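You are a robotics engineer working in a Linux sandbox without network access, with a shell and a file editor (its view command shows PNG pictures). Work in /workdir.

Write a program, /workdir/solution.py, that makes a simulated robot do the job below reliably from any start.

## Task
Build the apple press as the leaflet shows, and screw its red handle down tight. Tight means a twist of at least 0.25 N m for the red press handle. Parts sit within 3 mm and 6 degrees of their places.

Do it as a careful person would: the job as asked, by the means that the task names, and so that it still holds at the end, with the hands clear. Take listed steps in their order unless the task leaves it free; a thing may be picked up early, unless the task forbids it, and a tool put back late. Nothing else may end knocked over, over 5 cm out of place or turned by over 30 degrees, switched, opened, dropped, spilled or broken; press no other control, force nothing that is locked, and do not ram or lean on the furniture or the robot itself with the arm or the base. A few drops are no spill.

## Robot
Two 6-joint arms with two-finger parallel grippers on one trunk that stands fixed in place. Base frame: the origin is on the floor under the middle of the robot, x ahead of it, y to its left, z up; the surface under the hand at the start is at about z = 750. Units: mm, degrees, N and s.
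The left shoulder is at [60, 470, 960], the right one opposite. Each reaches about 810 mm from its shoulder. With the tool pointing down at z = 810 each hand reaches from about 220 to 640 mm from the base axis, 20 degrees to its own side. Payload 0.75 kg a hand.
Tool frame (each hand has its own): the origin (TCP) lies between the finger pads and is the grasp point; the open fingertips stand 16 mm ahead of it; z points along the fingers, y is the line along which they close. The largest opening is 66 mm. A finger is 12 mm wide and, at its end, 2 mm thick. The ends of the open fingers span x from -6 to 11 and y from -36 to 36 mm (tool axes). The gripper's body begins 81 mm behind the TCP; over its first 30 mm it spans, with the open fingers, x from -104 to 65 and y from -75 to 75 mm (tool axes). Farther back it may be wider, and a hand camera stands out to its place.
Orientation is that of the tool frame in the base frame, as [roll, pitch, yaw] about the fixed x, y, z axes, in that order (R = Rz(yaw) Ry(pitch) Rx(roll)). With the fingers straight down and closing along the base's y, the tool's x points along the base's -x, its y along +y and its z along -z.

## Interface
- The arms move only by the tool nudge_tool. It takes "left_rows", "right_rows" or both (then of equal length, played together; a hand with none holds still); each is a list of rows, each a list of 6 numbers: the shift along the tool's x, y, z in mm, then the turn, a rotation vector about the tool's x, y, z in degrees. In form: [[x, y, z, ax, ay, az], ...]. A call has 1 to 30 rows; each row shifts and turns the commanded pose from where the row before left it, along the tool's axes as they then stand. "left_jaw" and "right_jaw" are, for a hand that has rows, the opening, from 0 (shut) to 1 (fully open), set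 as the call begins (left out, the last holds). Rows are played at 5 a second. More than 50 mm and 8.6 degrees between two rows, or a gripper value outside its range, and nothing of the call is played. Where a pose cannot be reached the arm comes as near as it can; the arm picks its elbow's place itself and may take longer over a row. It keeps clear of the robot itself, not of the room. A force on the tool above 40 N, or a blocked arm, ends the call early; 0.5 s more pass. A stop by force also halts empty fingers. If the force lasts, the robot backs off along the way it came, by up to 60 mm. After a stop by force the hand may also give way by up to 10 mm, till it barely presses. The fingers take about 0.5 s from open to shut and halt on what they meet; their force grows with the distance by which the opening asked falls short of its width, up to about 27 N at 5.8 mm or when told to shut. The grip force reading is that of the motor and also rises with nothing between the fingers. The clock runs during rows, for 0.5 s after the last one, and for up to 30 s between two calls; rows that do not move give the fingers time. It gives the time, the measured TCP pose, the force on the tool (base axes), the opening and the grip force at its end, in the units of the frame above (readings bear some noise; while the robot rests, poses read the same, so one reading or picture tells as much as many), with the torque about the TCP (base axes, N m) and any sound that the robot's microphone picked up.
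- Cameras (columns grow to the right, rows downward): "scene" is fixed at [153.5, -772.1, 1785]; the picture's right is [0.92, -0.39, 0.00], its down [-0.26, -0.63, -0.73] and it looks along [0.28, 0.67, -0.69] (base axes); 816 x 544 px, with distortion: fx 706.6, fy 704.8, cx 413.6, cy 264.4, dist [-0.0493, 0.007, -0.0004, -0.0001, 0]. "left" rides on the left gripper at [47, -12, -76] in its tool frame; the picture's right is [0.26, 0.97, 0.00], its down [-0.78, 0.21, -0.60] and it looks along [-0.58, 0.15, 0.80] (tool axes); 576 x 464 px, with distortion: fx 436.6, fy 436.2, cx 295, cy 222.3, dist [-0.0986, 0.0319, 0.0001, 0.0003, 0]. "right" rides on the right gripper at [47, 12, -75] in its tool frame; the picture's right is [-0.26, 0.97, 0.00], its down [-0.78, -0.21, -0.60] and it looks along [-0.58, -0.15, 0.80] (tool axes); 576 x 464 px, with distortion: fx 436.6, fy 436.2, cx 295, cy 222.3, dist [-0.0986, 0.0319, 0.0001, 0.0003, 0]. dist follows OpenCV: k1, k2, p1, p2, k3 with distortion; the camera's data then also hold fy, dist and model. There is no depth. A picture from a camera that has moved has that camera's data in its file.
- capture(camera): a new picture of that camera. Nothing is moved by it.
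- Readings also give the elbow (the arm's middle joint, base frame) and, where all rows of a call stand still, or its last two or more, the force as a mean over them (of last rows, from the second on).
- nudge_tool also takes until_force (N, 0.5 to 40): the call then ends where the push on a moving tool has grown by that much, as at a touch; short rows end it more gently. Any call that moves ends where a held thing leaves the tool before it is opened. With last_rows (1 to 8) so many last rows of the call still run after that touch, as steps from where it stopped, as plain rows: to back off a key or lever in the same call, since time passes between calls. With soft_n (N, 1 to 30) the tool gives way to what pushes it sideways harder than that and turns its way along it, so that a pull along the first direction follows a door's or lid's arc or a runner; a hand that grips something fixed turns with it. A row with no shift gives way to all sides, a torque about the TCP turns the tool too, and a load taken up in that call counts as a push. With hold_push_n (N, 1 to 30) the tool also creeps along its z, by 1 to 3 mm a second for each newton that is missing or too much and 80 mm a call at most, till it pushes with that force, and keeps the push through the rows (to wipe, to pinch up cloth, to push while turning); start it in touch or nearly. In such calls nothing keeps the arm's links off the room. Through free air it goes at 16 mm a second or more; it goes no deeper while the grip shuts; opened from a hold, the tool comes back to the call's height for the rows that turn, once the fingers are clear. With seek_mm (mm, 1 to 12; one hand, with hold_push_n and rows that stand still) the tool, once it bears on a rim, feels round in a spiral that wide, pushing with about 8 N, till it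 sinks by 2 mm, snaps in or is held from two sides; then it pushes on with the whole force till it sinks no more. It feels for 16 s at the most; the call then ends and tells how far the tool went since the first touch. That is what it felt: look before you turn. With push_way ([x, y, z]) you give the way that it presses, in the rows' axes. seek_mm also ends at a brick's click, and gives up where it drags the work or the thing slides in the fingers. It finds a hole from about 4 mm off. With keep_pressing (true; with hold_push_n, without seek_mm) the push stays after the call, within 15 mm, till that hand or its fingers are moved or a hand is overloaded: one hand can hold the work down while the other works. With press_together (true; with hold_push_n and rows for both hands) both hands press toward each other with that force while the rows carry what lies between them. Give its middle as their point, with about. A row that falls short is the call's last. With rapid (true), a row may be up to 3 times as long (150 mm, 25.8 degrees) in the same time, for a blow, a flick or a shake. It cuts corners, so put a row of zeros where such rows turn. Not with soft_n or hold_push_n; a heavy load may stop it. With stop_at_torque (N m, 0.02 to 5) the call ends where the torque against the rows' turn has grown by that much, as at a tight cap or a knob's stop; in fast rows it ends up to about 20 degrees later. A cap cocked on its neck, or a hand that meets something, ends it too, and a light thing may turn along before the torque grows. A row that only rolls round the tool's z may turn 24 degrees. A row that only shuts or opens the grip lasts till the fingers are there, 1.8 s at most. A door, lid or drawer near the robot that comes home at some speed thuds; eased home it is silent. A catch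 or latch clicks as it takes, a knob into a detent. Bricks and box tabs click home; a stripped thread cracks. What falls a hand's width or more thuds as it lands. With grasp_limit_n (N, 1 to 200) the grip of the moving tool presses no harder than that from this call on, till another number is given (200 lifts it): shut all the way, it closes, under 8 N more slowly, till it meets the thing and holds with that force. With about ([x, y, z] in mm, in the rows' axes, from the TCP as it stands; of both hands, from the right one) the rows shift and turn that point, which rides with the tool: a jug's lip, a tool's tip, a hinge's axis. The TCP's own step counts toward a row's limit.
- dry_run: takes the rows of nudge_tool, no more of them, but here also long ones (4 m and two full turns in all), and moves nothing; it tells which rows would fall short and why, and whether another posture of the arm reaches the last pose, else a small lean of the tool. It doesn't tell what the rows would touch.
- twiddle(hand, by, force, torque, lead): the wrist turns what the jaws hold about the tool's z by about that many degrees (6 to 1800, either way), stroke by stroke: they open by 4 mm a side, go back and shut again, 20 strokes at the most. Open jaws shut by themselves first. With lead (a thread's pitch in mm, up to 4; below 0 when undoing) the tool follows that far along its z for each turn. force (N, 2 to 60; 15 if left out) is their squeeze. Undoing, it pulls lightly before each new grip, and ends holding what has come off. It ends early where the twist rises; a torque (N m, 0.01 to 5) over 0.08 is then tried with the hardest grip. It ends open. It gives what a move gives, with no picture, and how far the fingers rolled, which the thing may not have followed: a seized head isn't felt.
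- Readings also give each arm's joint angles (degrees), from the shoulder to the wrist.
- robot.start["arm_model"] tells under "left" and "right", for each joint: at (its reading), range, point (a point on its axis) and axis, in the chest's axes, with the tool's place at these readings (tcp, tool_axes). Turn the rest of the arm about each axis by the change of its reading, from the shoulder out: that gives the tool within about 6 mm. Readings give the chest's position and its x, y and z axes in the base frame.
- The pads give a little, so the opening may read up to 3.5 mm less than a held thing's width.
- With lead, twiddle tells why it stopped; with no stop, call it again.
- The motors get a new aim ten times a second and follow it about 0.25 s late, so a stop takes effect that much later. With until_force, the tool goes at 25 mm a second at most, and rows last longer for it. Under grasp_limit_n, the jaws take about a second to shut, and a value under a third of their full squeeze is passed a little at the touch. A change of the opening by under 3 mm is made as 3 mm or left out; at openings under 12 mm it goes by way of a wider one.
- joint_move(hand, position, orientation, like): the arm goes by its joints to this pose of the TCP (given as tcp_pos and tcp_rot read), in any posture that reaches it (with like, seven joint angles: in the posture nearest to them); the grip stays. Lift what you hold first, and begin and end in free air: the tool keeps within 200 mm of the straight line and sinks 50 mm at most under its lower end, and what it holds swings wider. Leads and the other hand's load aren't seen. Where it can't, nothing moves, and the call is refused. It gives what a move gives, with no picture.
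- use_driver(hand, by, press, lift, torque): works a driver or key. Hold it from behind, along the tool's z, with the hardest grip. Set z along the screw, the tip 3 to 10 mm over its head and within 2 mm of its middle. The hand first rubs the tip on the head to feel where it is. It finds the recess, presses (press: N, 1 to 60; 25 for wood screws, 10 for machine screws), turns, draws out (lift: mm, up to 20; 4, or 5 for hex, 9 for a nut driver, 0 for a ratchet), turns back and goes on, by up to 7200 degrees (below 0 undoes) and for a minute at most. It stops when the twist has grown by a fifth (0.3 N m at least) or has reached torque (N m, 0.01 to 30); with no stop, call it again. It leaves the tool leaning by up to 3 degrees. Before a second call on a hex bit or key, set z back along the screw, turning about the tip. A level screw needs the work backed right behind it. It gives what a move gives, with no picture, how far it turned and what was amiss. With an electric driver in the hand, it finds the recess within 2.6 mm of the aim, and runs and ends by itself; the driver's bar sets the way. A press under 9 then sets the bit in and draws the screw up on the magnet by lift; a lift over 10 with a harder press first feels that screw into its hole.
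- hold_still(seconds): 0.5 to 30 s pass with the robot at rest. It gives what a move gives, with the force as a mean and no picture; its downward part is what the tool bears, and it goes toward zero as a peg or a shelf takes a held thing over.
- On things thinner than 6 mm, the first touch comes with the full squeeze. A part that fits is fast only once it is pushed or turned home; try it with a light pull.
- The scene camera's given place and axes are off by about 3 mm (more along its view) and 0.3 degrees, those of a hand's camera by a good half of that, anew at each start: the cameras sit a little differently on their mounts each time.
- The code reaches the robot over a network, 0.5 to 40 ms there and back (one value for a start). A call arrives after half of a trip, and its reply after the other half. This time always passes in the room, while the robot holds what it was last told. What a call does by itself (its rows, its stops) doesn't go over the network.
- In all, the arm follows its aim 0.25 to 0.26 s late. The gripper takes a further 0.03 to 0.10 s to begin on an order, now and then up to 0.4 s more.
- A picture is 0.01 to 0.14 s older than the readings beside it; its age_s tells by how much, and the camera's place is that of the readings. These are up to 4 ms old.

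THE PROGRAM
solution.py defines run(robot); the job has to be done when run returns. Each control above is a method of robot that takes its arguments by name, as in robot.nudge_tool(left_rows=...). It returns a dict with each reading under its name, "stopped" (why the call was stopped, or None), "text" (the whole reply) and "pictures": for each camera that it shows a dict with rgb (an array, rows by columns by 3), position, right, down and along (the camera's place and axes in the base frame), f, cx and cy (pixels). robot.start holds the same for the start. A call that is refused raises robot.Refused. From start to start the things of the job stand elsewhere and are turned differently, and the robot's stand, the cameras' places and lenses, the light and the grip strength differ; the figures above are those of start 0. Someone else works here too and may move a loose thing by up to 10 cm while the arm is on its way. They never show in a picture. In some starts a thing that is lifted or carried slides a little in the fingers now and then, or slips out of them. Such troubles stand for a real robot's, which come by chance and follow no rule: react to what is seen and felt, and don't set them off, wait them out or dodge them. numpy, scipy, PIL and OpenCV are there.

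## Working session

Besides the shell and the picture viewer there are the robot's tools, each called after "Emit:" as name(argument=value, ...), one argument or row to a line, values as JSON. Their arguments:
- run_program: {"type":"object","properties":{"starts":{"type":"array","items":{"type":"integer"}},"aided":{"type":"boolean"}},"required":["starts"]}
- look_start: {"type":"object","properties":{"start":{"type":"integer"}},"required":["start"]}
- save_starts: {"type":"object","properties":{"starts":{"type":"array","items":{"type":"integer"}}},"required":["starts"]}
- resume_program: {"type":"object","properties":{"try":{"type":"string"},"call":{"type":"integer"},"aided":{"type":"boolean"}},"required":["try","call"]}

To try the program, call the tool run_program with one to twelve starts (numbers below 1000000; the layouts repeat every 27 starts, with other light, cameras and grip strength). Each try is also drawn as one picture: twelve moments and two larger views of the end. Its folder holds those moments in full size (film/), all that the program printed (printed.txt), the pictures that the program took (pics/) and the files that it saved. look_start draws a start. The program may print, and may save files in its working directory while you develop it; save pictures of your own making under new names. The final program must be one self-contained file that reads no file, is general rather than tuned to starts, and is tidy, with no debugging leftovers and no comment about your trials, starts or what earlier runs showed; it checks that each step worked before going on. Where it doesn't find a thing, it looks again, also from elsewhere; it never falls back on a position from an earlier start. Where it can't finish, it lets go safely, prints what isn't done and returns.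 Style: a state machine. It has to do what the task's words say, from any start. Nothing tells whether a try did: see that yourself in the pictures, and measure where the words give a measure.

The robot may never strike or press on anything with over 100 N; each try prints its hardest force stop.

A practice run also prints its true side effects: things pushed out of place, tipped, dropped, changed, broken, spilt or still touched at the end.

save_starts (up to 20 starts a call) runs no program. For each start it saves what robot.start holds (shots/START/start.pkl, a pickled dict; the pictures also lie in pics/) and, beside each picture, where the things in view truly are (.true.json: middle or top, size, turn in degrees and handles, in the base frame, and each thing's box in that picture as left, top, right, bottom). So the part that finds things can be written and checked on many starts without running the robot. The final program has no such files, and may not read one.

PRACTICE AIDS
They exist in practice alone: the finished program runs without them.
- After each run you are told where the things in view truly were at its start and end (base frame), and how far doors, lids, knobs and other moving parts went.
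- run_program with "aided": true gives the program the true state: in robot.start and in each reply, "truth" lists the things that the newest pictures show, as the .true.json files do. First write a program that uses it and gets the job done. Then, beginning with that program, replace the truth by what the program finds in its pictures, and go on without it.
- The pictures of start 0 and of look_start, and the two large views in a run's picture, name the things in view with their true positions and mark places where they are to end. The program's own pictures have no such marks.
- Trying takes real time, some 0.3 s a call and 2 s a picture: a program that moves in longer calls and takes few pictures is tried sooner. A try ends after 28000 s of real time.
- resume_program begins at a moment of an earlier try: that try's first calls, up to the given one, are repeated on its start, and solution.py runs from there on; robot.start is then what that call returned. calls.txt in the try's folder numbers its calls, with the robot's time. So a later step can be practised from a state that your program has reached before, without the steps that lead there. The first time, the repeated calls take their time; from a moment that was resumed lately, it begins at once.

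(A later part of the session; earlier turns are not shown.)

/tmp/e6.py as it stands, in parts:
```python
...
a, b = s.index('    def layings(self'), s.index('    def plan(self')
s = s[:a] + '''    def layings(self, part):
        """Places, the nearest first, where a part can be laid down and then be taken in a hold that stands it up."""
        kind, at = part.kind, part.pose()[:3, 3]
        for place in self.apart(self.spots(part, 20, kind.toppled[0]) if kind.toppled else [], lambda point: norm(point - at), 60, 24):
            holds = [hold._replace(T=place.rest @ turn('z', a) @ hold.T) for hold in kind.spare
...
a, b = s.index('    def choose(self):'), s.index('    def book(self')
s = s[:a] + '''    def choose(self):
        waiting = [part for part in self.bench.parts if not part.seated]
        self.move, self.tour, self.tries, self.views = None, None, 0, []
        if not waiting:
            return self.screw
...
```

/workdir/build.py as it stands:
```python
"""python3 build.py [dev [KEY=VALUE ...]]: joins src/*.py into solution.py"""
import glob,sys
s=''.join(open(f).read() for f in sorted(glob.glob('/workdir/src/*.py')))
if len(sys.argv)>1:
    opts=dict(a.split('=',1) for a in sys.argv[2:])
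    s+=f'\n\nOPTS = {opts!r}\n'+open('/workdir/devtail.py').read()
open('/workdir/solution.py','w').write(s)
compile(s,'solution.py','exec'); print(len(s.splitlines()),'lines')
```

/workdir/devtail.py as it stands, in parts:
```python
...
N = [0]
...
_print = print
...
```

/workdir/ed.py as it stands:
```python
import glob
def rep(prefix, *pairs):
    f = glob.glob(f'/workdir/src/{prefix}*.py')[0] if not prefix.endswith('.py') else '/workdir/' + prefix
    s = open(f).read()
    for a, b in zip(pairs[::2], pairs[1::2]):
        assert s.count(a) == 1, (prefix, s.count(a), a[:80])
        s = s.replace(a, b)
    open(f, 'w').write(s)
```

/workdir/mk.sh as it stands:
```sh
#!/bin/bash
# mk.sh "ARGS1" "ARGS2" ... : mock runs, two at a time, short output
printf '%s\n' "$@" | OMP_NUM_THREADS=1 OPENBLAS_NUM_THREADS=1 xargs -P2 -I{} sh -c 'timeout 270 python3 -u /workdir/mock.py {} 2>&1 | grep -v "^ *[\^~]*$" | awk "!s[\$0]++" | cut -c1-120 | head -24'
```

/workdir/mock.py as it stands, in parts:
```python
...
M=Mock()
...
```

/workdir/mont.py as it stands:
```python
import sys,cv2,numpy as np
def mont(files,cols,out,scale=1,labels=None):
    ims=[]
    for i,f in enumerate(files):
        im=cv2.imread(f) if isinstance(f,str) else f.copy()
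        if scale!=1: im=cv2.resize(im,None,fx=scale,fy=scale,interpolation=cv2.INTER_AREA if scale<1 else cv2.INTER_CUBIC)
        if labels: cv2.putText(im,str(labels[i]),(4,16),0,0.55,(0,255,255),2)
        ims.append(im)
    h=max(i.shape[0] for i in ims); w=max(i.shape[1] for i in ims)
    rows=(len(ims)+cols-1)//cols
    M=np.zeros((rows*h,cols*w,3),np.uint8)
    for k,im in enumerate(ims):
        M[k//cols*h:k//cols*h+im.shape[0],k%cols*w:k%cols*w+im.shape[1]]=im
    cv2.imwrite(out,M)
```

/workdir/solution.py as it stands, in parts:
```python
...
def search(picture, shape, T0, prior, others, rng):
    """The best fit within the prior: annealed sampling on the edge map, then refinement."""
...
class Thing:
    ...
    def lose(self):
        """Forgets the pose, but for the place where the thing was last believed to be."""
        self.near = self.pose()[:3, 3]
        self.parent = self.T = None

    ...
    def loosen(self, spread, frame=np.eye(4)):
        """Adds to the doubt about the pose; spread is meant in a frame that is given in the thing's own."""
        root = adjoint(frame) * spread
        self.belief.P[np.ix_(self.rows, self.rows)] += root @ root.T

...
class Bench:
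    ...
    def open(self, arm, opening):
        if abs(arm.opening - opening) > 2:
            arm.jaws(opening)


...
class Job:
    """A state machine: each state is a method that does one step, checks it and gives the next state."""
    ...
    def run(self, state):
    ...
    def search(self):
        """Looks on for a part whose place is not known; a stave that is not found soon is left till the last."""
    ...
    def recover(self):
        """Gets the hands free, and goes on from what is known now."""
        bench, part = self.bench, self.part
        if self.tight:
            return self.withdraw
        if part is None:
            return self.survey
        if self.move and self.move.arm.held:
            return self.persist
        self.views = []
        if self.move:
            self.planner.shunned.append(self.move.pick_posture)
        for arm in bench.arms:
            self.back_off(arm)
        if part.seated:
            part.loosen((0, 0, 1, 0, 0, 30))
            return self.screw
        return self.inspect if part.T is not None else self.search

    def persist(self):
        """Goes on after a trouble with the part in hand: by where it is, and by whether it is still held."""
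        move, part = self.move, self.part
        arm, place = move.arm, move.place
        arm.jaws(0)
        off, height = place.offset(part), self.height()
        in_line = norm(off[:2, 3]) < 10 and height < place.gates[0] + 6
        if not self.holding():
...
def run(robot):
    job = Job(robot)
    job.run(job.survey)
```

View /workdir/v/a.png

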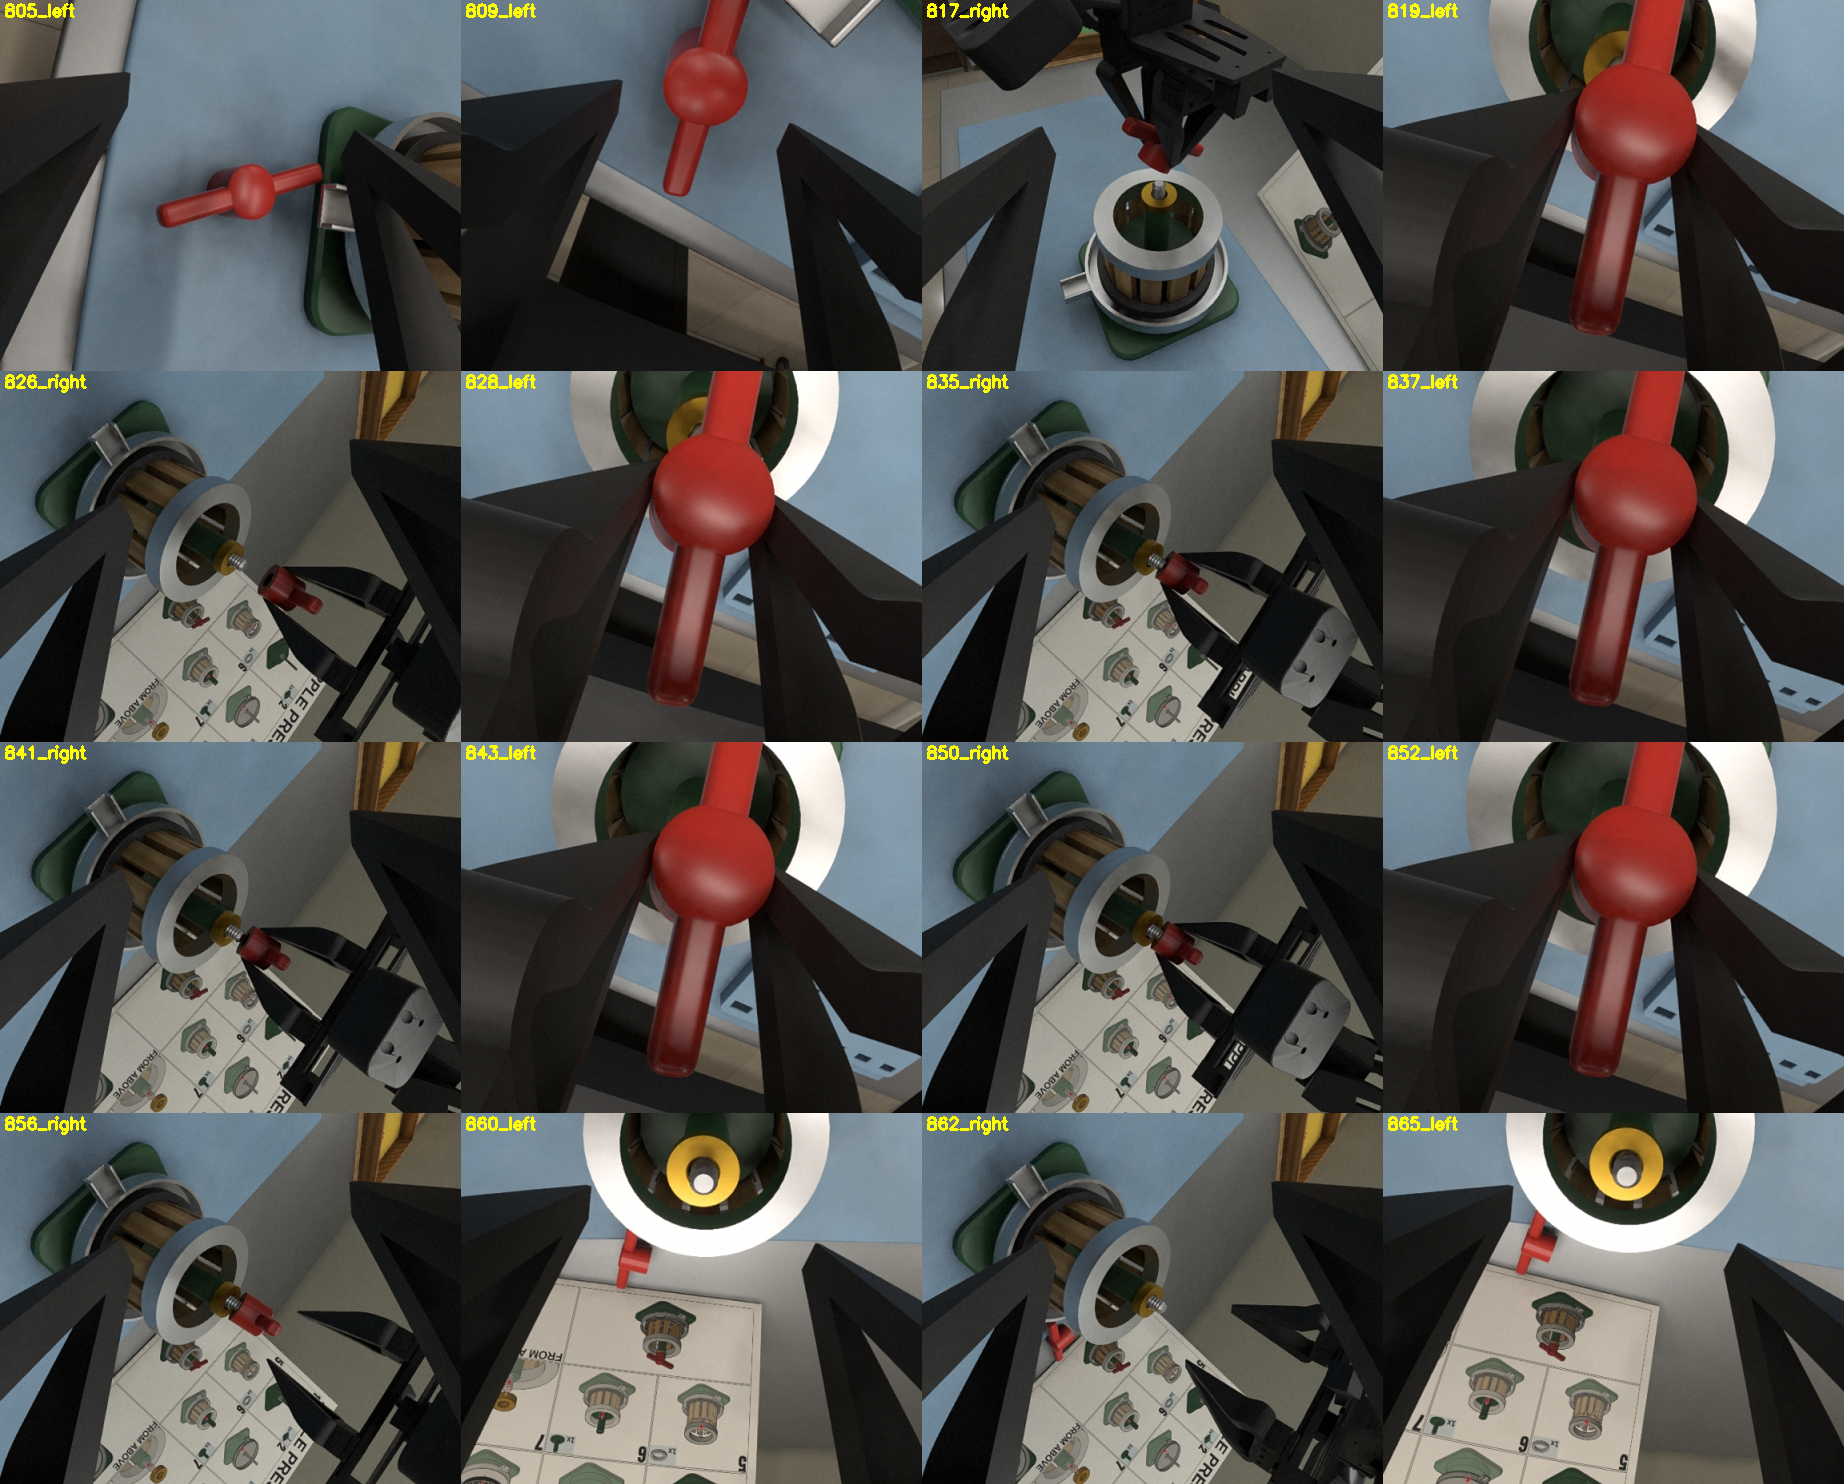

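```bash
cd /workdir && grep -n "def holds" -A10 src/i_plan.py; grep -n "def lose" -A8 src/e_belief.py; grep -n "PITCH\b" src/b_parts.py; grep -n "def seats" -A26 src/i_plan.py; grep -n "opt\.\|opts\|OPT" mock.py | cut -c1-170 | head -30; tail -32 mock.py | cut -c1-190; grep -n "def tour" -A28 src/h_find.py
```

```text
28:    def holds(self, part):
29-        off = self.offset(part)
30-        return norm(off[:2, 3]) < 4 and abs(off[2, 3]) < 3.2 and tilt_of(off) < 4
31-
32-
33-class Move:
34-    """One part taken by one arm to one place."""
35-
36-    def __init__(self, arm, part, hold, opening, postures, place, merit):
37-        self.arm, self.part, self.opening = arm, part, opening
38-        self.grasp, self.width, self.drop = hold.T, hold.width, hold.drop * place.final
55:    def lose(self):
56-        """Forgets the pose, but for the place where the thing was last believed to be."""
57-        self.near = self.pose()[:3, 3]
58-        self.parent = self.T = None
59-
60-    def relabel(self, F):
61-        """Goes over to the frame F of a thing that looks the same in it."""
62-        A, P = adjoint(inv(F)), self.belief.P
63-        self.T = self.T @ F
13:SCREWED, PITCH = 156.0, 1.75
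145:    def seats(self, part):
146-        """Where a part belongs in the press; for a stave, the free slots, the farthest first."""
147-        bench, height = self.bench, SEATS[part.name]
148-        if part.name == 'stave':
149-            slots = [Place(bench.floor, T, (0, 180), [98, 20], 104, True) for T in bench.vacant(bench.floor, part)]
150-            return sorted(slots, key=lambda slot: -norm((slot.pose()[:3, 3] - SHOULDERS['left'])[:2]))
151-        gates = [SPINDLE + 4 - height] + [COLLAR + 4 - height] * (part.name in ('pan', 'floor'))
152-        spins = ANGLES[ANGLES % {'pan': 360, 'floor': 90}.get(part.name, 15) == 0]
153-        if part.name == 'hoop':
154-            return [Place(bench.floor, shift(z=height - SEATS['floor']), spins, gates + [21], final=True)]
155-        spout = turn('z', 180 + wrap(yaw_of(bench.stand.T), 90) - yaw_of(bench.stand.T))
156-        return [Place(bench.stand, shift(z=height) @ spout, spins, gates, final=True)]
157-
158-    def holes(self, stave):
159-        return [Place(self.bench.rack, T, (0, 180), [RACK + 4]) for T in self.bench.vacant(self.bench.rack, stave)]
160-
161-    def spots(self, part, margin, rest=np.eye(4)):
162-        """The places on the mat that leave a part, resting like this, a margin all round."""
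163-        bench = self.bench
164-        corners = apply(rest, part.kind.shape.corners) * [1, 1, 0]
165-        corners = corners[ConvexHull(corners[:, :2]).vertices]
166-        edge = bench.mat.kind.shape.corners.max(axis=0) - 0.6 * corners[:, 1].max() - 3 - margin
167-        spots = np.array([shift(x, y) for x in np.arange(-edge[0], edge[0], 15) for y in np.arange(-edge[1], edge[1], 15)])
168-        others = [(thing.kind.shape, thing.pose()) for thing in bench.things([part, bench.mat])] + [(PLATFORM, np.eye(4))]
169-        points = np.vstack([corners * share + z * UP for share in (1, 0.5) for z in (6, 42)])
170-        poses, radii = bench.mat.pose() @ spots, np.zeros(len(points))
171-        free = np.array([bench.gaps(apply(poses @ turn('z', spin), points), radii, others, margin + 1)
7:OPTS=O; exec(compile(open('/workdir/devtail.py').read(),'devtail','exec'))
153:    choose.__name__='choose'; Job.choose=choose; Job.give_up=choose; Job.likes=lambda s:[s.part]*(s.part.T is not None); TRIES=10; OPTS['quiet']=1
        for p in b.parts[:int(O['skip'])]:
            if p.name=='stave':
                Z=max(b.vacant(b.floor),key=lambda T:norm((b.floor.pose()@T)[:2,3]-SHOULDERS['left'][:2])); w=[w for w in M.W if w[0]=='stave' and norm((w[1]-p.pose())[:3,3])<25][0]
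                w[1]=M.stand@shift(z=34)@turn('z',180)@Z; p.put(b.floor,Z,IN_SLOT)
            else:
                [w for w in M.W if w[0]==p.name][0][1]=M.stand@shift(z=SEATS[p.name])@turn('z',180); p.put(b.stand,shift(z=SEATS[p.name])@turn('z',180+wrap(yaw_of(b.stand.T),90)-yaw_of(b.sta
            p.seated=True
        return r
    calibrate.__name__='calibrate'; Job.calibrate=calibrate
if 'throw' in O:
    _choose2=Job.choose; LEFT=[int(O.get('n',4))]; T0=[None]
    def choose(s):
        b=s.bench; name=O['throw']; p=s.part
        if T0[0]:
            w=T0[0][1]; _print(f'  -> {"ok" if p.seated else "FAILED"} calls {N[0]-T0[0][0]} tries {s.tries} true z {w[1][2,3]-762:.0f} tilt {tilt_of(w[1]):.0f} r {norm((w[1]-M.stand)[:2,3])
        else:
            _choose2(s); p=s.part; w=min([w for w in M.W if w[0]==name],key=lambda w:norm((w[1]-p.pose())[:3,3]))
        if not LEFT[0]: raise Done
        LEFT[0]-=1; p.seated=False; k=KINDS[name]; r=M.rng; M.held.clear()
        for a in b.arms: a.held=None; b.park(a)
        g=Ground([(KINDS[v[0]].shape,v[1]) for v in M.W if v is not w],np.array([150.,750,-400,700]),750.); mat=M.W[0][1][:3,3]
        while True:
            c=mat[:2]+r.uniform([-165,-400],[120,330 if name!='stave' else 100]); rest=([np.eye(4)]+k.toppled*2)[r.integers(1+2*len(k.toppled))] if name!='stave' else k.toppled[int(r.random(
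            W=shift(*c)@turn('z',r.uniform(0,360))@Rotation_poses(r,300)@rest@pose(-k.shape.middle); W[0]=shift(*c)@turn('z',r.uniform(0,360))@rest@pose(-k.shape.middle)
            o=g.drop(k,W); z=apply(W,k.shape.middle[None])[:,0,2]; j=(z+o*3).argmin()
            if o[j]<8 and z[j]<762+62 and norm(c-M.stand[:2,3])>60: break
        w[1]=W[j]; m=apply(W[j],k.shape.middle); log('MOCK d throw',m.round(),f'tilt {tilt_of(W[j]):.0f}'); _print(f'[{N[0]}] throw',(m-M.stand[:3,3]).round(),f'tilt {tilt_of(W[j]):.0f}',end
        p.parent=p.T=None; p.near=m+r.normal(0,30,3); _choose2(s); s.part=p; T0[0]=(N[0],w)
        return s.search
    def Rotation_poses(r,n): W=np.tile(np.eye(4),(n,1,1)); W[:,:3,:3]=Rotation.from_rotvec(r.normal(0,.3,(n,3))*[1,1,0]).as_matrix(); return W
    choose.__name__='choose'; Job.choose=choose; Job.give_up=choose; Job.likes=lambda s:[s.part]*(s.part.T is not None); TRIES=10; OPTS['quiet']=1
_print('mock',I,O); run(M)
181:    def tour(self, near=None):
182-        """Pictures of the table, each with its camera: of a likely place, then of all, then of piece by piece."""
183-        bench = self.bench
184-        area = self.area()
185-        spots = [np.array([x, y, TABLE]) for x in np.arange(area[0] + 80, area[1] - 60, 150)
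186-                 for y in np.arange(area[2] + 130, area[3] - 60, 160)]
187-        if near is not None:
188-            near = np.r_[near[:2], TABLE]
189-            spots = [near] + sorted(spots + [near], key=lambda spot: norm(spot - near))
190-        for k, spot in enumerate(spots):
191-            if k == (near is not None):
192-                for rank in range(2):
193-                    for arm in bench.arms:
194-                        bench.park(arm, rank)
195-                    yield bench.shoot(bench.scene), bench.scene
196-            camera = bench.overlook(spot)
197-            if camera:
198-                yield bench.look(camera), camera
199-
200-    def fill_rack(self):
201-        for stave, hole in zip(self.bench.staves, HOLES):
202-            stave.put(self.bench.rack, hole, IN_SLOT)
203-
204-    def leanings(self, kind, W):
205-        """The ways in which a part near W may hang over the mat's edge."""
206-        mat = self.bench.mat
207-        if mat.T is None or not kind.holds:
208-            return
209-        T, size = inv(mat.pose()) @ W, mat.kind.shape.corners.max(axis=0)
```

```bash
cd /workdir && PYTHONPATH=/workdir python3 - <<'E'
from ed import rep
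rep('j_', """            part.loosen((0, 0, 1, 0, 0, 30))
            return self.screw
        return self.inspect if part.T is not None else self.search
""", """            part.loosen((0, 0, 1, 0, 0, 30))
            return self.reclaim if self.tries > 2 and self.strokes < 3 else self.screw
        return self.inspect if part.T is not None else self.search

    def reclaim(self):
        \"\"\"Looks about for the handle, which can fall off the spindle as long as the thread has not drawn it on.\"\"\"
        self.strokes += 1
        self.part.seated = False
        self.part.lose()
        return self.search
""")
s=open('mock.py').read()
if "'fall' in O" not in s:
    s=s.replace("_print('mock',I,O); run(M)","""if 'fall' in O:
    _screw=Job.screw; HW=[w for w in M.W if w[0]=='handle'][0]; H0=HW[1].copy(); ONCE=[1]
    def screw(s):
        if ONCE[0]:
            ONCE[0]=0; _print(f'[{N[0]}] handle falls'); HW[1]=H0.copy()
        return _screw(s)
    screw.__name__='screw'; Job.screw=screw
_print('mock',I,O); run(M)""")
    open('mock.py','w').write(s)
E
python3 build.py && diff solution.py bak/final_b.py; awk 'length>124' solution.py | wc -l; time ./mk.sh "5 skip=17 fall=1" "3 skip=17 fall=1"
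```

```text
2598 lines
2549c2549
<             return self.reclaim if self.tries > 2 and self.strokes < 3 else self.screw
---
>             return self.screw
2551,2557d2550
< 
<     def reclaim(self):
<         """Looks about for the handle, which can fall off the spindle as long as the thread has not drawn it on."""
<         self.strokes += 1
<         self.part.seated = False
<         self.part.lose()
<         return self.search
0
mock 5 {'skip': '17', 'fall': '1'}
[72] handle falls
[79] stroke: the handle is not seen on the spindle
[84] stroke: the handle is not seen on the spindle
[88] stroke: the handle is not seen on the spindle
[279] The press is built and its handle is tight.
seated 18 troubles 3 real 86 cpu 85
mock 3 {'skip': '17', 'fall': '1'}
[72] handle falls
[79] stroke: the handle is not seen on the spindle
[84] stroke: the handle is not seen on the spindle
[88] stroke: the handle is not seen on the spindle
[271] The press is built and its handle is tight.
seated 18 troubles 3 real 105 cpu 105
real	1m47.452s
user	3m5.524s
sys	0m4.769s
```

Emit:
run_program(
  starts=[163,164,165,166,167,168,169,170,171,172],
)

```text
start 163: the program ran to its end; ended at 1407 s after 918 calls; force stops 0; side effects: none; picture: runs/036_start163/film.png
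truly, at the start (base frame, mm): steel juice pan middle [494.0, 430.0, 772.0], turned -90.0 degrees; black slotted floor middle [460.0, 602.0, 777.0], turned -177.0 degrees; beech stave middle [313.0, 78.0, 807.0], turned 0.0 degrees; beech stave middle [313.0, 33.0, 807.0], turned 0.0 degrees; beech stave middle [313.0, -12.0, 807.0], turned 0.0 degrees; beech stave middle [313.0, -57.0, 807.0], turned 0.0 degrees; beech stave middle [313.0, -102.0, 807.0], turned 0.0 degrees; beech stave middle [313.0, -147.0, 807.0], turned 0.0 degrees; beech stave middle [368.0, 78.0, 807.0], turned 0.0 degrees; beech stave middle [368.0, 33.0, 807.0], turned 0.0 degrees; beech stave middle [368.0, -12.0, 807.0], turned 0.0 degrees; beech stave middle [368.0, -57.0, 807.0], turned 0.0 degrees; beech stave middle [368.0, -102.0, 807.0], turned 0.0 degrees; beech stave middle [368.0, -147.0, 807.0], turned 0.0 degrees; steel hoop middle [509.0, 33.0, 771.0], turned -8.0 degrees; green press piston middle [473.0, -208.0, 800.0], turned 7.0 degrees
truly, at the end (base frame, mm): steel juice pan middle [469.0, 230.0, 802.0], turned -90.0 degrees; black slotted floor middle [483.0, 231.0, 811.0], turned -179.0 degrees; beech stave middle [509.0, 186.0, 841.0], turned -59.0 degrees; beech stave middle [528.0, 257.0, 841.0], turned 31.0 degrees; beech stave middle [508.0, 276.0, 841.0], turned 61.0 degrees; beech stave middle [482.0, 282.0, 841.0], turned 91.0 degrees; beech stave middle [438.0, 204.0, 841.0], turned 30.0 degrees; beech stave middle [431.0, 230.0, 841.0], turned 0.0 degrees; beech stave middle [528.0, 205.0, 841.0], turned -29.0 degrees; beech stave middle [535.0, 231.0, 841.0], turned 0.0 degrees; beech stave middle [484.0, 179.0, 841.0], turned 91.0 degrees; beech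 stave middle [458.0, 185.0, 841.0], turned 61.0 degrees; beech stave middle [457.0, 275.0, 841.0], turned -59.0 degrees; beech stave middle [438.0, 256.0, 841.0], turned -29.0 degrees; steel hoop middle [483.0, 230.0, 879.0], turned 35.0 degrees; green press piston middle [482.0, 231.0, 867.0], turned 89.0 degrees
lower: the stave is held up 14 mm over its place
The press is built and its handle is tight.

start 164: the program ran to its end; ended at 1400 s after 927 calls; force stops 0; side effects: none; picture: runs/036_start164/film.png
truly, at the start (base frame, mm): steel juice pan middle [612.0, 459.0, 772.0], turned -108.0 degrees; black slotted floor middle [386.0, 516.0, 777.0], turned 156.0 degrees; beech stave middle [363.0, 28.0, 807.0], turned 0.0 degrees; beech stave middle [363.0, -17.0, 807.0], turned 0.0 degrees; beech stave middle [363.0, -62.0, 807.0], turned 0.0 degrees; beech stave middle [363.0, -107.0, 807.0], turned 0.0 degrees; beech stave middle [363.0, -152.0, 807.0], turned 0.0 degrees; beech stave middle [363.0, -197.0, 807.0], turned 0.0 degrees; beech stave middle [418.0, 28.0, 807.0], turned 0.0 degrees; beech stave middle [418.0, -17.0, 807.0], turned 0.0 degrees; beech stave middle [418.0, -62.0, 807.0], turned 0.0 degrees; beech stave middle [418.0, -107.0, 807.0], turned 0.0 degrees; beech stave middle [418.0, -152.0, 807.0], turned 0.0 degrees; beech stave middle [418.0, -197.0, 807.0], turned 0.0 degrees; steel hoop middle [510.0, -40.0, 771.0], turned 83.0 degrees; green press piston middle [550.0, -190.0, 803.0], turned -153.0 degrees
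truly, at the end (base frame, mm): steel juice pan middle [519.0, 181.0, 802.0], turned -92.0 degrees; black slotted floor middle [533.0, 181.0, 811.0], turned 180.0 degrees; beech stave middle [578.0, 155.0, 841.0], turned -30.0 degrees; beech stave middle [578.0, 207.0, 841.0], turned 30.0 degrees; beech stave middle [533.0, 129.0, 841.0], turned 90.0 degrees; beech stave middle [559.0, 226.0, 841.0], turned 60.0 degrees; beech stave middle [533.0, 233.0, 841.0], turned 90.0 degrees; beech stave middle [507.0, 226.0, 841.0], turned 120.0 degrees; beech stave middle [585.0, 181.0, 841.0], turned 0.0 degrees; beech stave middle [559.0, 136.0, 841.0], turned 120.0 degrees; beech stave middle [507.0, 136.0, 841.0], turned 60.0 degrees; beech stave middle [488.0, 155.0, 841.0], turned 30.0 degrees; beech stave middle [488.0, 207.0, 841.0], turned -31.0 degrees; beech stave middle [481.0, 181.0, 841.0], turned 0.0 degrees; steel hoop middle [533.0, 180.0, 879.0], turned 108.0 degrees; green press piston middle [533.0, 181.0, 867.0], turned -75.0 degrees
The press is built and its handle is tight.

start 165: the program ran to its end; ended at 1589 s after 1060 calls; force stops 0; side effects: none; picture: runs/036_start165/film.png
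truly, at the start (base frame, mm): steel juice pan middle [494.0, 280.0, 772.0], turned -90.0 degrees; black slotted floor middle [419.0, 486.0, 777.0], turned 158.0 degrees; beech stave middle [313.0, -73.0, 807.0], turned 0.0 degrees; beech stave middle [313.0, -118.0, 807.0], turned 0.0 degrees; beech stave middle [313.0, -163.0, 807.0], turned 0.0 degrees; beech stave middle [313.0, -208.0, 807.0], turned 0.0 degrees; beech stave middle [313.0, -253.0, 807.0], turned 0.0 degrees; beech stave middle [313.0, -298.0, 807.0], turned 0.0 degrees; beech stave middle [368.0, -73.0, 807.0], turned 0.0 degrees; beech stave middle [368.0, -118.0, 807.0], turned 0.0 degrees; beech stave middle [368.0, -163.0, 807.0], turned 0.0 degrees; beech stave middle [368.0, -208.0, 807.0], turned 0.0 degrees; beech stave middle [368.0, -253.0, 807.0], turned 0.0 degrees; beech stave middle [368.0, -298.0, 807.0], turned 0.0 degrees; steel hoop middle [518.0, -100.0, 771.0], turned -90.0 degrees; green press piston middle [462.0, -327.0, 803.0], turned 8.0 degrees
truly, at the end (base frame, mm): steel juice pan middle [469.0, 80.0, 802.0], turned -91.0 degrees; black slotted floor middle [483.0, 80.0, 811.0], turned 90.0 degrees; beech stave middle [528.0, 54.0, 841.0], turned -30.0 degrees; beech stave middle [482.0, 29.0, 841.0], turned 90.0 degrees; beech stave middle [528.0, 106.0, 841.0], turned 29.0 degrees; beech stave middle [438.0, 107.0, 841.0], turned -30.0 degrees; beech stave middle [431.0, 80.0, 841.0], turned 0.0 degrees; beech stave middle [438.0, 55.0, 841.0], turned 30.0 degrees; beech stave middle [509.0, 35.0, 841.0], turned -60.0 degrees; beech stave middle [535.0, 80.0, 841.0], turned 0.0 degrees; beech stave middle [457.0, 35.0, 841.0], turned 60.0 degrees; beech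 stave middle [457.0, 126.0, 841.0], turned 120.0 degrees; beech stave middle [483.0, 132.0, 841.0], turned 90.0 degrees; beech stave middle [509.0, 125.0, 841.0], turned 59.0 degrees; steel hoop middle [482.0, 80.0, 879.0], turned -55.0 degrees; green press piston middle [483.0, 80.0, 867.0], turned 28.0 degrees
lower: the stave is held up 11 mm over its place
approach: the hoop is not where it was
The press is built and its handle is tight.

start 166: the program ran to its end; ended at 1371 s after 880 calls; force stops 0; side effects: none; picture: runs/036_start166/film.png
truly, at the start (base frame, mm): steel juice pan middle [570.0, 438.0, 772.0], turned -16.0 degrees; black slotted floor middle [408.0, 658.0, 776.0], turned -158.0 degrees; beech stave middle [363.0, 77.0, 807.0], turned 0.0 degrees; beech stave middle [363.0, 32.0, 807.0], turned 0.0 degrees; beech stave middle [363.0, -13.0, 807.0], turned 0.0 degrees; beech stave middle [363.0, -58.0, 807.0], turned 0.0 degrees; beech stave middle [363.0, -103.0, 807.0], turned 0.0 degrees; beech stave middle [363.0, -148.0, 807.0], turned 0.0 degrees; beech stave middle [418.0, 77.0, 807.0], turned 0.0 degrees; beech stave middle [418.0, 32.0, 807.0], turned 0.0 degrees; beech stave middle [418.0, -13.0, 807.0], turned 0.0 degrees; beech stave middle [418.0, -58.0, 807.0], turned 0.0 degrees; beech stave middle [418.0, -103.0, 807.0], turned 0.0 degrees; beech stave middle [418.0, -148.0, 807.0], turned 0.0 degrees; steel hoop middle [542.0, -10.0, 771.0], turned -54.0 degrees; green press piston middle [513.0, -182.0, 803.0], turned -159.0 degrees
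truly, at the end (base frame, mm): steel juice pan middle [519.0, 230.0, 802.0], turned -89.0 degrees; black slotted floor middle [533.0, 230.0, 811.0], turned 90.0 degrees; beech stave middle [559.0, 185.0, 841.0], turned -60.0 degrees; beech stave middle [559.0, 275.0, 841.0], turned 60.0 degrees; beech stave middle [507.0, 186.0, 841.0], turned 60.0 degrees; beech stave middle [533.0, 178.0, 841.0], turned 89.0 degrees; beech stave middle [488.0, 205.0, 841.0], turned 30.0 degrees; beech stave middle [507.0, 275.0, 841.0], turned 119.0 degrees; beech stave middle [578.0, 204.0, 841.0], turned -30.0 degrees; beech stave middle [585.0, 230.0, 841.0], turned 0.0 degrees; beech stave middle [578.0, 256.0, 841.0], turned 30.0 degrees; beech stave middle [533.0, 282.0, 841.0], turned 90.0 degrees; beech stave middle [481.0, 231.0, 841.0], turned 0.0 degrees; steel hoop middle [534.0, 230.0, 879.0], turned -50.0 degrees; green press piston middle [534.0, 231.0, 867.0], turned -104.0 degrees; brass thrust washer middle [534.0, 230.0, 912.0], turned 144.0 degrees
approach: the pan is not where it was
approach: the stave is not where it was
The press is built and its handle is tight.

start 167: the program ran to its end; ended at 1391 s after 901 calls; force stops 0; side effects: none; picture: runs/036_start167/film.png
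truly, at the start (base frame, mm): steel juice pan middle [610.0, 395.0, 772.0], turned 13.0 degrees; black slotted floor middle [392.0, 437.0, 777.0], turned 28.0 degrees; beech stave middle [363.0, 28.0, 807.0], turned 0.0 degrees; beech stave middle [363.0, -17.0, 807.0], turned 0.0 degrees; beech stave middle [363.0, -62.0, 807.0], turned 0.0 degrees; beech stave middle [363.0, -107.0, 807.0], turned 0.0 degrees; beech stave middle [363.0, -152.0, 807.0], turned 0.0 degrees; beech stave middle [363.0, -197.0, 807.0], turned 0.0 degrees; beech stave middle [418.0, 28.0, 807.0], turned 0.0 degrees; beech stave middle [418.0, -17.0, 807.0], turned 0.0 degrees; beech stave middle [418.0, -62.0, 807.0], turned 0.0 degrees; beech stave middle [418.0, -107.0, 807.0], turned 0.0 degrees; beech stave middle [418.0, -152.0, 807.0], turned 0.0 degrees; beech stave middle [418.0, -197.0, 807.0], turned 0.0 degrees; steel hoop middle [568.0, 0.0, 771.0], turned -90.0 degrees; green press piston middle [613.0, -158.0, 803.0], turned 77.0 degrees
truly, at the end (base frame, mm): steel juice pan middle [519.0, 180.0, 802.0], turned -89.0 degrees; black slotted floor middle [533.0, 181.0, 811.0], turned 0.0 degrees; beech stave middle [578.0, 207.0, 841.0], turned 30.0 degrees; beech stave middle [560.0, 135.0, 841.0], turned 120.0 degrees; beech stave middle [585.0, 181.0, 841.0], turned 0.0 degrees; beech stave middle [559.0, 226.0, 841.0], turned 60.0 degrees; beech stave middle [533.0, 232.0, 841.0], turned 90.0 degrees; beech stave middle [508.0, 225.0, 841.0], turned 120.0 degrees; beech stave middle [579.0, 155.0, 841.0], turned -30.0 degrees; beech stave middle [533.0, 129.0, 841.0], turned 90.0 degrees; beech stave middle [507.0, 136.0, 841.0], turned 60.0 degrees; beech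 stave middle [488.0, 155.0, 841.0], turned 30.0 degrees; beech stave middle [489.0, 207.0, 841.0], turned -30.0 degrees; beech stave middle [482.0, 181.0, 841.0], turned 0.0 degrees; steel hoop middle [534.0, 180.0, 879.0], turned -104.0 degrees; green press piston middle [533.0, 180.0, 867.0], turned 151.0 degrees
The press is built and its handle is tight.

start 168: the program ran to its end; ended at 1458 s after 938 calls; force stops 0; side effects: none; picture: runs/036_start168/film.png
truly, at the start (base frame, mm): steel juice pan middle [544.0, 380.0, 772.0], turned -90.0 degrees; black slotted floor middle [410.0, 578.0, 777.0], turned -38.0 degrees; beech stave middle [363.0, 27.0, 807.0], turned 0.0 degrees; beech stave middle [363.0, -18.0, 807.0], turned 0.0 degrees; beech stave middle [363.0, -63.0, 807.0], turned 0.0 degrees; beech stave middle [363.0, -108.0, 807.0], turned 0.0 degrees; beech stave middle [363.0, -153.0, 807.0], turned 0.0 degrees; beech stave middle [363.0, -198.0, 807.0], turned 0.0 degrees; beech stave middle [418.0, 27.0, 807.0], turned 0.0 degrees; beech stave middle [418.0, -18.0, 807.0], turned 0.0 degrees; beech stave middle [418.0, -63.0, 807.0], turned 0.0 degrees; beech stave middle [418.0, -108.0, 807.0], turned 0.0 degrees; beech stave middle [418.0, -153.0, 807.0], turned 0.0 degrees; beech stave middle [418.0, -198.0, 807.0], turned 0.0 degrees; steel hoop middle [568.0, 0.0, 771.0], turned -90.0 degrees; green press piston middle [513.0, -153.0, 803.0], turned 81.0 degrees
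truly, at the end (base frame, mm): steel juice pan middle [519.0, 181.0, 802.0], turned -92.0 degrees; black slotted floor middle [533.0, 180.0, 811.0], turned -90.0 degrees; beech stave middle [578.0, 206.0, 841.0], turned 30.0 degrees; beech stave middle [533.0, 129.0, 841.0], turned 89.0 degrees; beech stave middle [585.0, 180.0, 841.0], turned 0.0 degrees; beech stave middle [559.0, 225.0, 841.0], turned 60.0 degrees; beech stave middle [533.0, 232.0, 841.0], turned 90.0 degrees; beech stave middle [507.0, 225.0, 841.0], turned -60.0 degrees; beech stave middle [559.0, 135.0, 841.0], turned 119.0 degrees; beech stave middle [507.0, 135.0, 841.0], turned 60.0 degrees; beech stave middle [488.0, 154.0, 841.0], turned 30.0 degrees; beech stave middle [481.0, 180.0, 841.0], turned 0.0 degrees; steel hoop middle [533.0, 181.0, 879.0], turned -61.0 degrees; green press piston middle [533.0, 181.0, 867.0], turned 125.0 degrees; brass thrust washer middle [533.0, 180.0, 912.0], turned 127.0 degrees; red press handle middle [533.0, 180.0, 932.0], turned -16.0 degrees
approach: the floor is not where it was
carry: the left arm was stopped: stopped in row 5 (left hand): the held thing left the tool; the commanded pose is now the measured one
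The press is built and its handle is tight.

start 169: the program ran to its end; ended at 1432 s after 922 calls; force stops 0; side effects: none; picture: runs/036_start169/film.png
truly, at the start (base frame, mm): steel juice pan middle [594.0, 430.0, 772.0], turned -90.0 degrees; black slotted floor middle [517.0, 644.0, 777.0], turned -48.0 degrees; beech stave middle [413.0, 77.0, 807.0], turned 0.0 degrees; beech stave middle [413.0, 32.0, 807.0], turned 0.0 degrees; beech stave middle [413.0, -13.0, 807.0], turned 0.0 degrees; beech stave middle [413.0, -58.0, 807.0], turned 0.0 degrees; beech stave middle [413.0, -103.0, 807.0], turned 0.0 degrees; beech stave middle [413.0, -148.0, 807.0], turned 0.0 degrees; beech stave middle [468.0, 77.0, 807.0], turned 0.0 degrees; beech stave middle [468.0, 32.0, 807.0], turned 0.0 degrees; beech stave middle [468.0, -13.0, 807.0], turned 0.0 degrees; beech stave middle [468.0, -58.0, 807.0], turned 0.0 degrees; beech stave middle [468.0, -103.0, 807.0], turned 0.0 degrees; beech stave middle [468.0, -148.0, 807.0], turned 0.0 degrees; steel hoop middle [618.0, 50.0, 771.0], turned -90.0 degrees; green press piston middle [546.0, -125.0, 803.0], turned 88.0 degrees
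truly, at the end (base frame, mm): steel juice pan middle [569.0, 230.0, 802.0], turned -91.0 degrees; black slotted floor middle [583.0, 230.0, 811.0], turned -90.0 degrees; beech stave middle [558.0, 185.0, 841.0], turned 61.0 degrees; beech stave middle [610.0, 185.0, 841.0], turned 121.0 degrees; beech stave middle [635.0, 231.0, 841.0], turned 0.0 degrees; beech stave middle [584.0, 178.0, 841.0], turned 91.0 degrees; beech stave middle [583.0, 282.0, 841.0], turned 90.0 degrees; beech stave middle [532.0, 230.0, 841.0], turned 0.0 degrees; beech stave middle [629.0, 205.0, 841.0], turned -30.0 degrees; beech stave middle [609.0, 275.0, 841.0], turned 60.0 degrees; beech stave middle [628.0, 256.0, 841.0], turned 30.0 degrees; beech stave middle [539.0, 204.0, 841.0], turned 30.0 degrees; beech stave middle [557.0, 275.0, 841.0], turned 121.0 degrees; steel hoop middle [583.0, 230.0, 879.0], turned -57.0 degrees; green press piston middle [583.0, 231.0, 867.0], turned 136.0 degrees; brass thrust washer middle [583.0, 230.0, 912.0], turned -113.0 degrees
approach: the hoop is not where it was
The press is built and its handle is tight.

start 170: the program ran to its end; ended at 1399 s after 902 calls; force stops 0; side effects: none; picture: runs/036_start170/film.png
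truly, at the start (base frame, mm): steel juice pan middle [601.0, 418.0, 772.0], turned -158.0 degrees; black slotted floor middle [378.0, 489.0, 777.0], turned 160.0 degrees; beech stave middle [363.0, 28.0, 807.0], turned 0.0 degrees; beech stave middle [363.0, -17.0, 807.0], turned 0.0 degrees; beech stave middle [363.0, -62.0, 807.0], turned 0.0 degrees; beech stave middle [363.0, -107.0, 807.0], turned 0.0 degrees; beech stave middle [363.0, -152.0, 807.0], turned 0.0 degrees; beech stave middle [363.0, -197.0, 807.0], turned 0.0 degrees; beech stave middle [418.0, 28.0, 807.0], turned 0.0 degrees; beech stave middle [418.0, -17.0, 807.0], turned 0.0 degrees; beech stave middle [418.0, -62.0, 807.0], turned 0.0 degrees; beech stave middle [418.0, -107.0, 807.0], turned 0.0 degrees; beech stave middle [418.0, -152.0, 807.0], turned 0.0 degrees; beech stave middle [418.0, -197.0, 807.0], turned 0.0 degrees; steel hoop middle [568.0, 0.0, 771.0], turned -90.0 degrees; green press piston middle [560.0, -263.0, 799.0], turned 180.0 degrees
truly, at the end (base frame, mm): steel juice pan middle [519.0, 181.0, 802.0], turned -91.0 degrees; black slotted floor middle [533.0, 180.0, 811.0], turned 90.0 degrees; beech stave middle [533.0, 128.0, 841.0], turned 90.0 degrees; beech stave middle [560.0, 135.0, 841.0], turned 120.0 degrees; beech stave middle [578.0, 207.0, 841.0], turned 30.0 degrees; beech stave middle [559.0, 226.0, 841.0], turned 60.0 degrees; beech stave middle [507.0, 225.0, 841.0], turned 120.0 degrees; beech stave middle [578.0, 155.0, 841.0], turned -30.0 degrees; beech stave middle [585.0, 181.0, 841.0], turned 0.0 degrees; beech stave middle [507.0, 135.0, 841.0], turned 60.0 degrees; beech stave middle [488.0, 154.0, 841.0], turned 30.0 degrees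; beech stave middle [488.0, 206.0, 841.0], turned -30.0 degrees; beech stave middle [481.0, 180.0, 841.0], turned 0.0 degrees; steel hoop middle [533.0, 179.0, 879.0], turned -108.0 degrees; green press piston middle [534.0, 180.0, 867.0], turned -90.0 degrees; brass thrust washer middle [533.0, 180.0, 912.0], turned -92.0 degrees
The press is built and its handle is tight.

start 171: the program ran to its end; ended at 1471 s after 957 calls; force stops 0; side effects: none; picture: runs/036_start171/film.png
truly, at the start (base frame, mm): steel juice pan middle [643.0, 398.0, 772.0], turned 105.0 degrees; black slotted floor middle [352.0, 544.0, 777.0], turned 98.0 degrees; beech stave middle [363.0, 27.0, 807.0], turned 0.0 degrees; beech stave middle [363.0, -18.0, 807.0], turned 0.0 degrees; beech stave middle [363.0, -63.0, 807.0], turned 0.0 degrees; beech stave middle [363.0, -108.0, 807.0], turned 0.0 degrees; beech stave middle [363.0, -153.0, 807.0], turned 0.0 degrees; beech stave middle [363.0, -198.0, 807.0], turned 0.0 degrees; beech stave middle [418.0, 27.0, 807.0], turned 0.0 degrees; beech stave middle [418.0, -18.0, 807.0], turned 0.0 degrees; beech stave middle [418.0, -63.0, 807.0], turned 0.0 degrees; beech stave middle [418.0, -108.0, 807.0], turned 0.0 degrees; beech stave middle [418.0, -153.0, 807.0], turned 0.0 degrees; beech stave middle [418.0, -198.0, 807.0], turned 0.0 degrees; steel hoop middle [568.0, 0.0, 771.0], turned -90.0 degrees; green press piston middle [504.0, -136.0, 803.0], turned -58.0 degrees
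truly, at the end (base frame, mm): steel juice pan middle [519.0, 181.0, 802.0], turned -92.0 degrees; black slotted floor middle [533.0, 180.0, 811.0], turned 90.0 degrees; beech stave middle [533.0, 128.0, 841.0], turned 90.0 degrees; beech stave middle [585.0, 181.0, 841.0], turned 0.0 degrees; beech stave middle [578.0, 206.0, 841.0], turned 30.0 degrees; beech stave middle [559.0, 225.0, 841.0], turned 60.0 degrees; beech stave middle [533.0, 232.0, 841.0], turned 90.0 degrees; beech stave middle [507.0, 225.0, 841.0], turned 120.0 degrees; beech stave middle [578.0, 155.0, 841.0], turned -30.0 degrees; beech stave middle [559.0, 135.0, 841.0], turned 120.0 degrees; beech stave middle [507.0, 135.0, 841.0], turned 60.0 degrees; beech stave middle [488.0, 154.0, 841.0], turned 30.0 degrees; beech stave middle [481.0, 180.0, 841.0], turned 0.0 degrees; steel hoop middle [533.0, 180.0, 879.0], turned -63.0 degrees; green press piston middle [534.0, 181.0, 867.0], turned -43.0 degrees; brass thrust washer middle [533.0, 180.0, 912.0], turned -114.0 degrees
The press is built and its handle is tight.

start 172: the program ran to its end; ended at 1438 s after 947 calls; force stops 0; side effects: none; picture: runs/036_start172/film.png
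truly, at the start (base frame, mm): steel juice pan middle [625.0, 400.0, 772.0], turned 70.0 degrees; black slotted floor middle [394.0, 570.0, 777.0], turned -15.0 degrees; beech stave middle [363.0, 27.0, 807.0], turned 0.0 degrees; beech stave middle [363.0, -18.0, 807.0], turned 0.0 degrees; beech stave middle [363.0, -63.0, 807.0], turned 0.0 degrees; beech stave middle [363.0, -108.0, 807.0], turned 0.0 degrees; beech stave middle [363.0, -153.0, 807.0], turned 0.0 degrees; beech stave middle [363.0, -198.0, 807.0], turned 0.0 degrees; beech stave middle [418.0, 27.0, 807.0], turned 0.0 degrees; beech stave middle [418.0, -18.0, 807.0], turned 0.0 degrees; beech stave middle [418.0, -63.0, 807.0], turned 0.0 degrees; beech stave middle [418.0, -108.0, 807.0], turned 0.0 degrees; beech stave middle [418.0, -153.0, 807.0], turned 0.0 degrees; beech stave middle [418.0, -198.0, 807.0], turned 0.0 degrees; steel hoop middle [554.0, -31.0, 771.0], turned -54.0 degrees; green press piston middle [605.0, -202.0, 803.0], turned -117.0 degrees
truly, at the end (base frame, mm): steel juice pan middle [519.0, 180.0, 802.0], turned -91.0 degrees; black slotted floor middle [533.0, 180.0, 811.0], turned -90.0 degrees; beech stave middle [559.0, 135.0, 841.0], turned 120.0 degrees; beech stave middle [585.0, 180.0, 841.0], turned 0.0 degrees; beech stave middle [533.0, 129.0, 841.0], turned 90.0 degrees; beech stave middle [559.0, 225.0, 841.0], turned 60.0 degrees; beech stave middle [488.0, 155.0, 841.0], turned 30.0 degrees; beech stave middle [507.0, 225.0, 841.0], turned 120.0 degrees; beech stave middle [578.0, 154.0, 841.0], turned -30.0 degrees; beech stave middle [578.0, 206.0, 841.0], turned 30.0 degrees; beech stave middle [507.0, 136.0, 841.0], turned 60.0 degrees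; beech stave middle [532.0, 232.0, 841.0], turned 90.0 degrees; beech stave middle [488.0, 207.0, 841.0], turned -30.0 degrees; beech stave middle [481.0, 180.0, 841.0], turned 0.0 degrees; steel hoop middle [534.0, 181.0, 879.0], turned -52.0 degrees; green press piston middle [532.0, 180.0, 867.0], turned -56.0 degrees
The press is built and its handle is tight.
```

```bash
cd /workdir && cp solution.py bak/final_c.py && cmp solution.py runs/036_start163/solution.py; python3 - <<'E'
from mont import mont
import glob,re
fs=[];lb=[]
for d in sorted(glob.glob('runs/036_*')):
    p=sorted(glob.glob(d+'/pics/*_right.png'),key=lambda f:int(re.search(r'/(\d+)_\w+\.png',f)[1]))[-1]
    fs.append(p); lb.append(d[-3:])
mont(fs,4,'v/a.png',0.85,lb)
fs=[sorted(glob.glob(d+'/film/*.png'))[-1] for d in sorted(glob.glob('runs/036_*'))]
mont(fs,4,'v/b.png',0.6,lb)
E
awk '$4=="nudge_tool"||1' runs/036_start168/calls.txt | grep -n -i "left the\|stopped" | head; cat runs/036_start168/printed.txt
```

```text
approach: the floor is not where it was
carry: the left arm was stopped: stopped in row 5 (left hand): the held thing left the tool; the commanded pose is now the measured one
The press is built and its handle is tight.
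```

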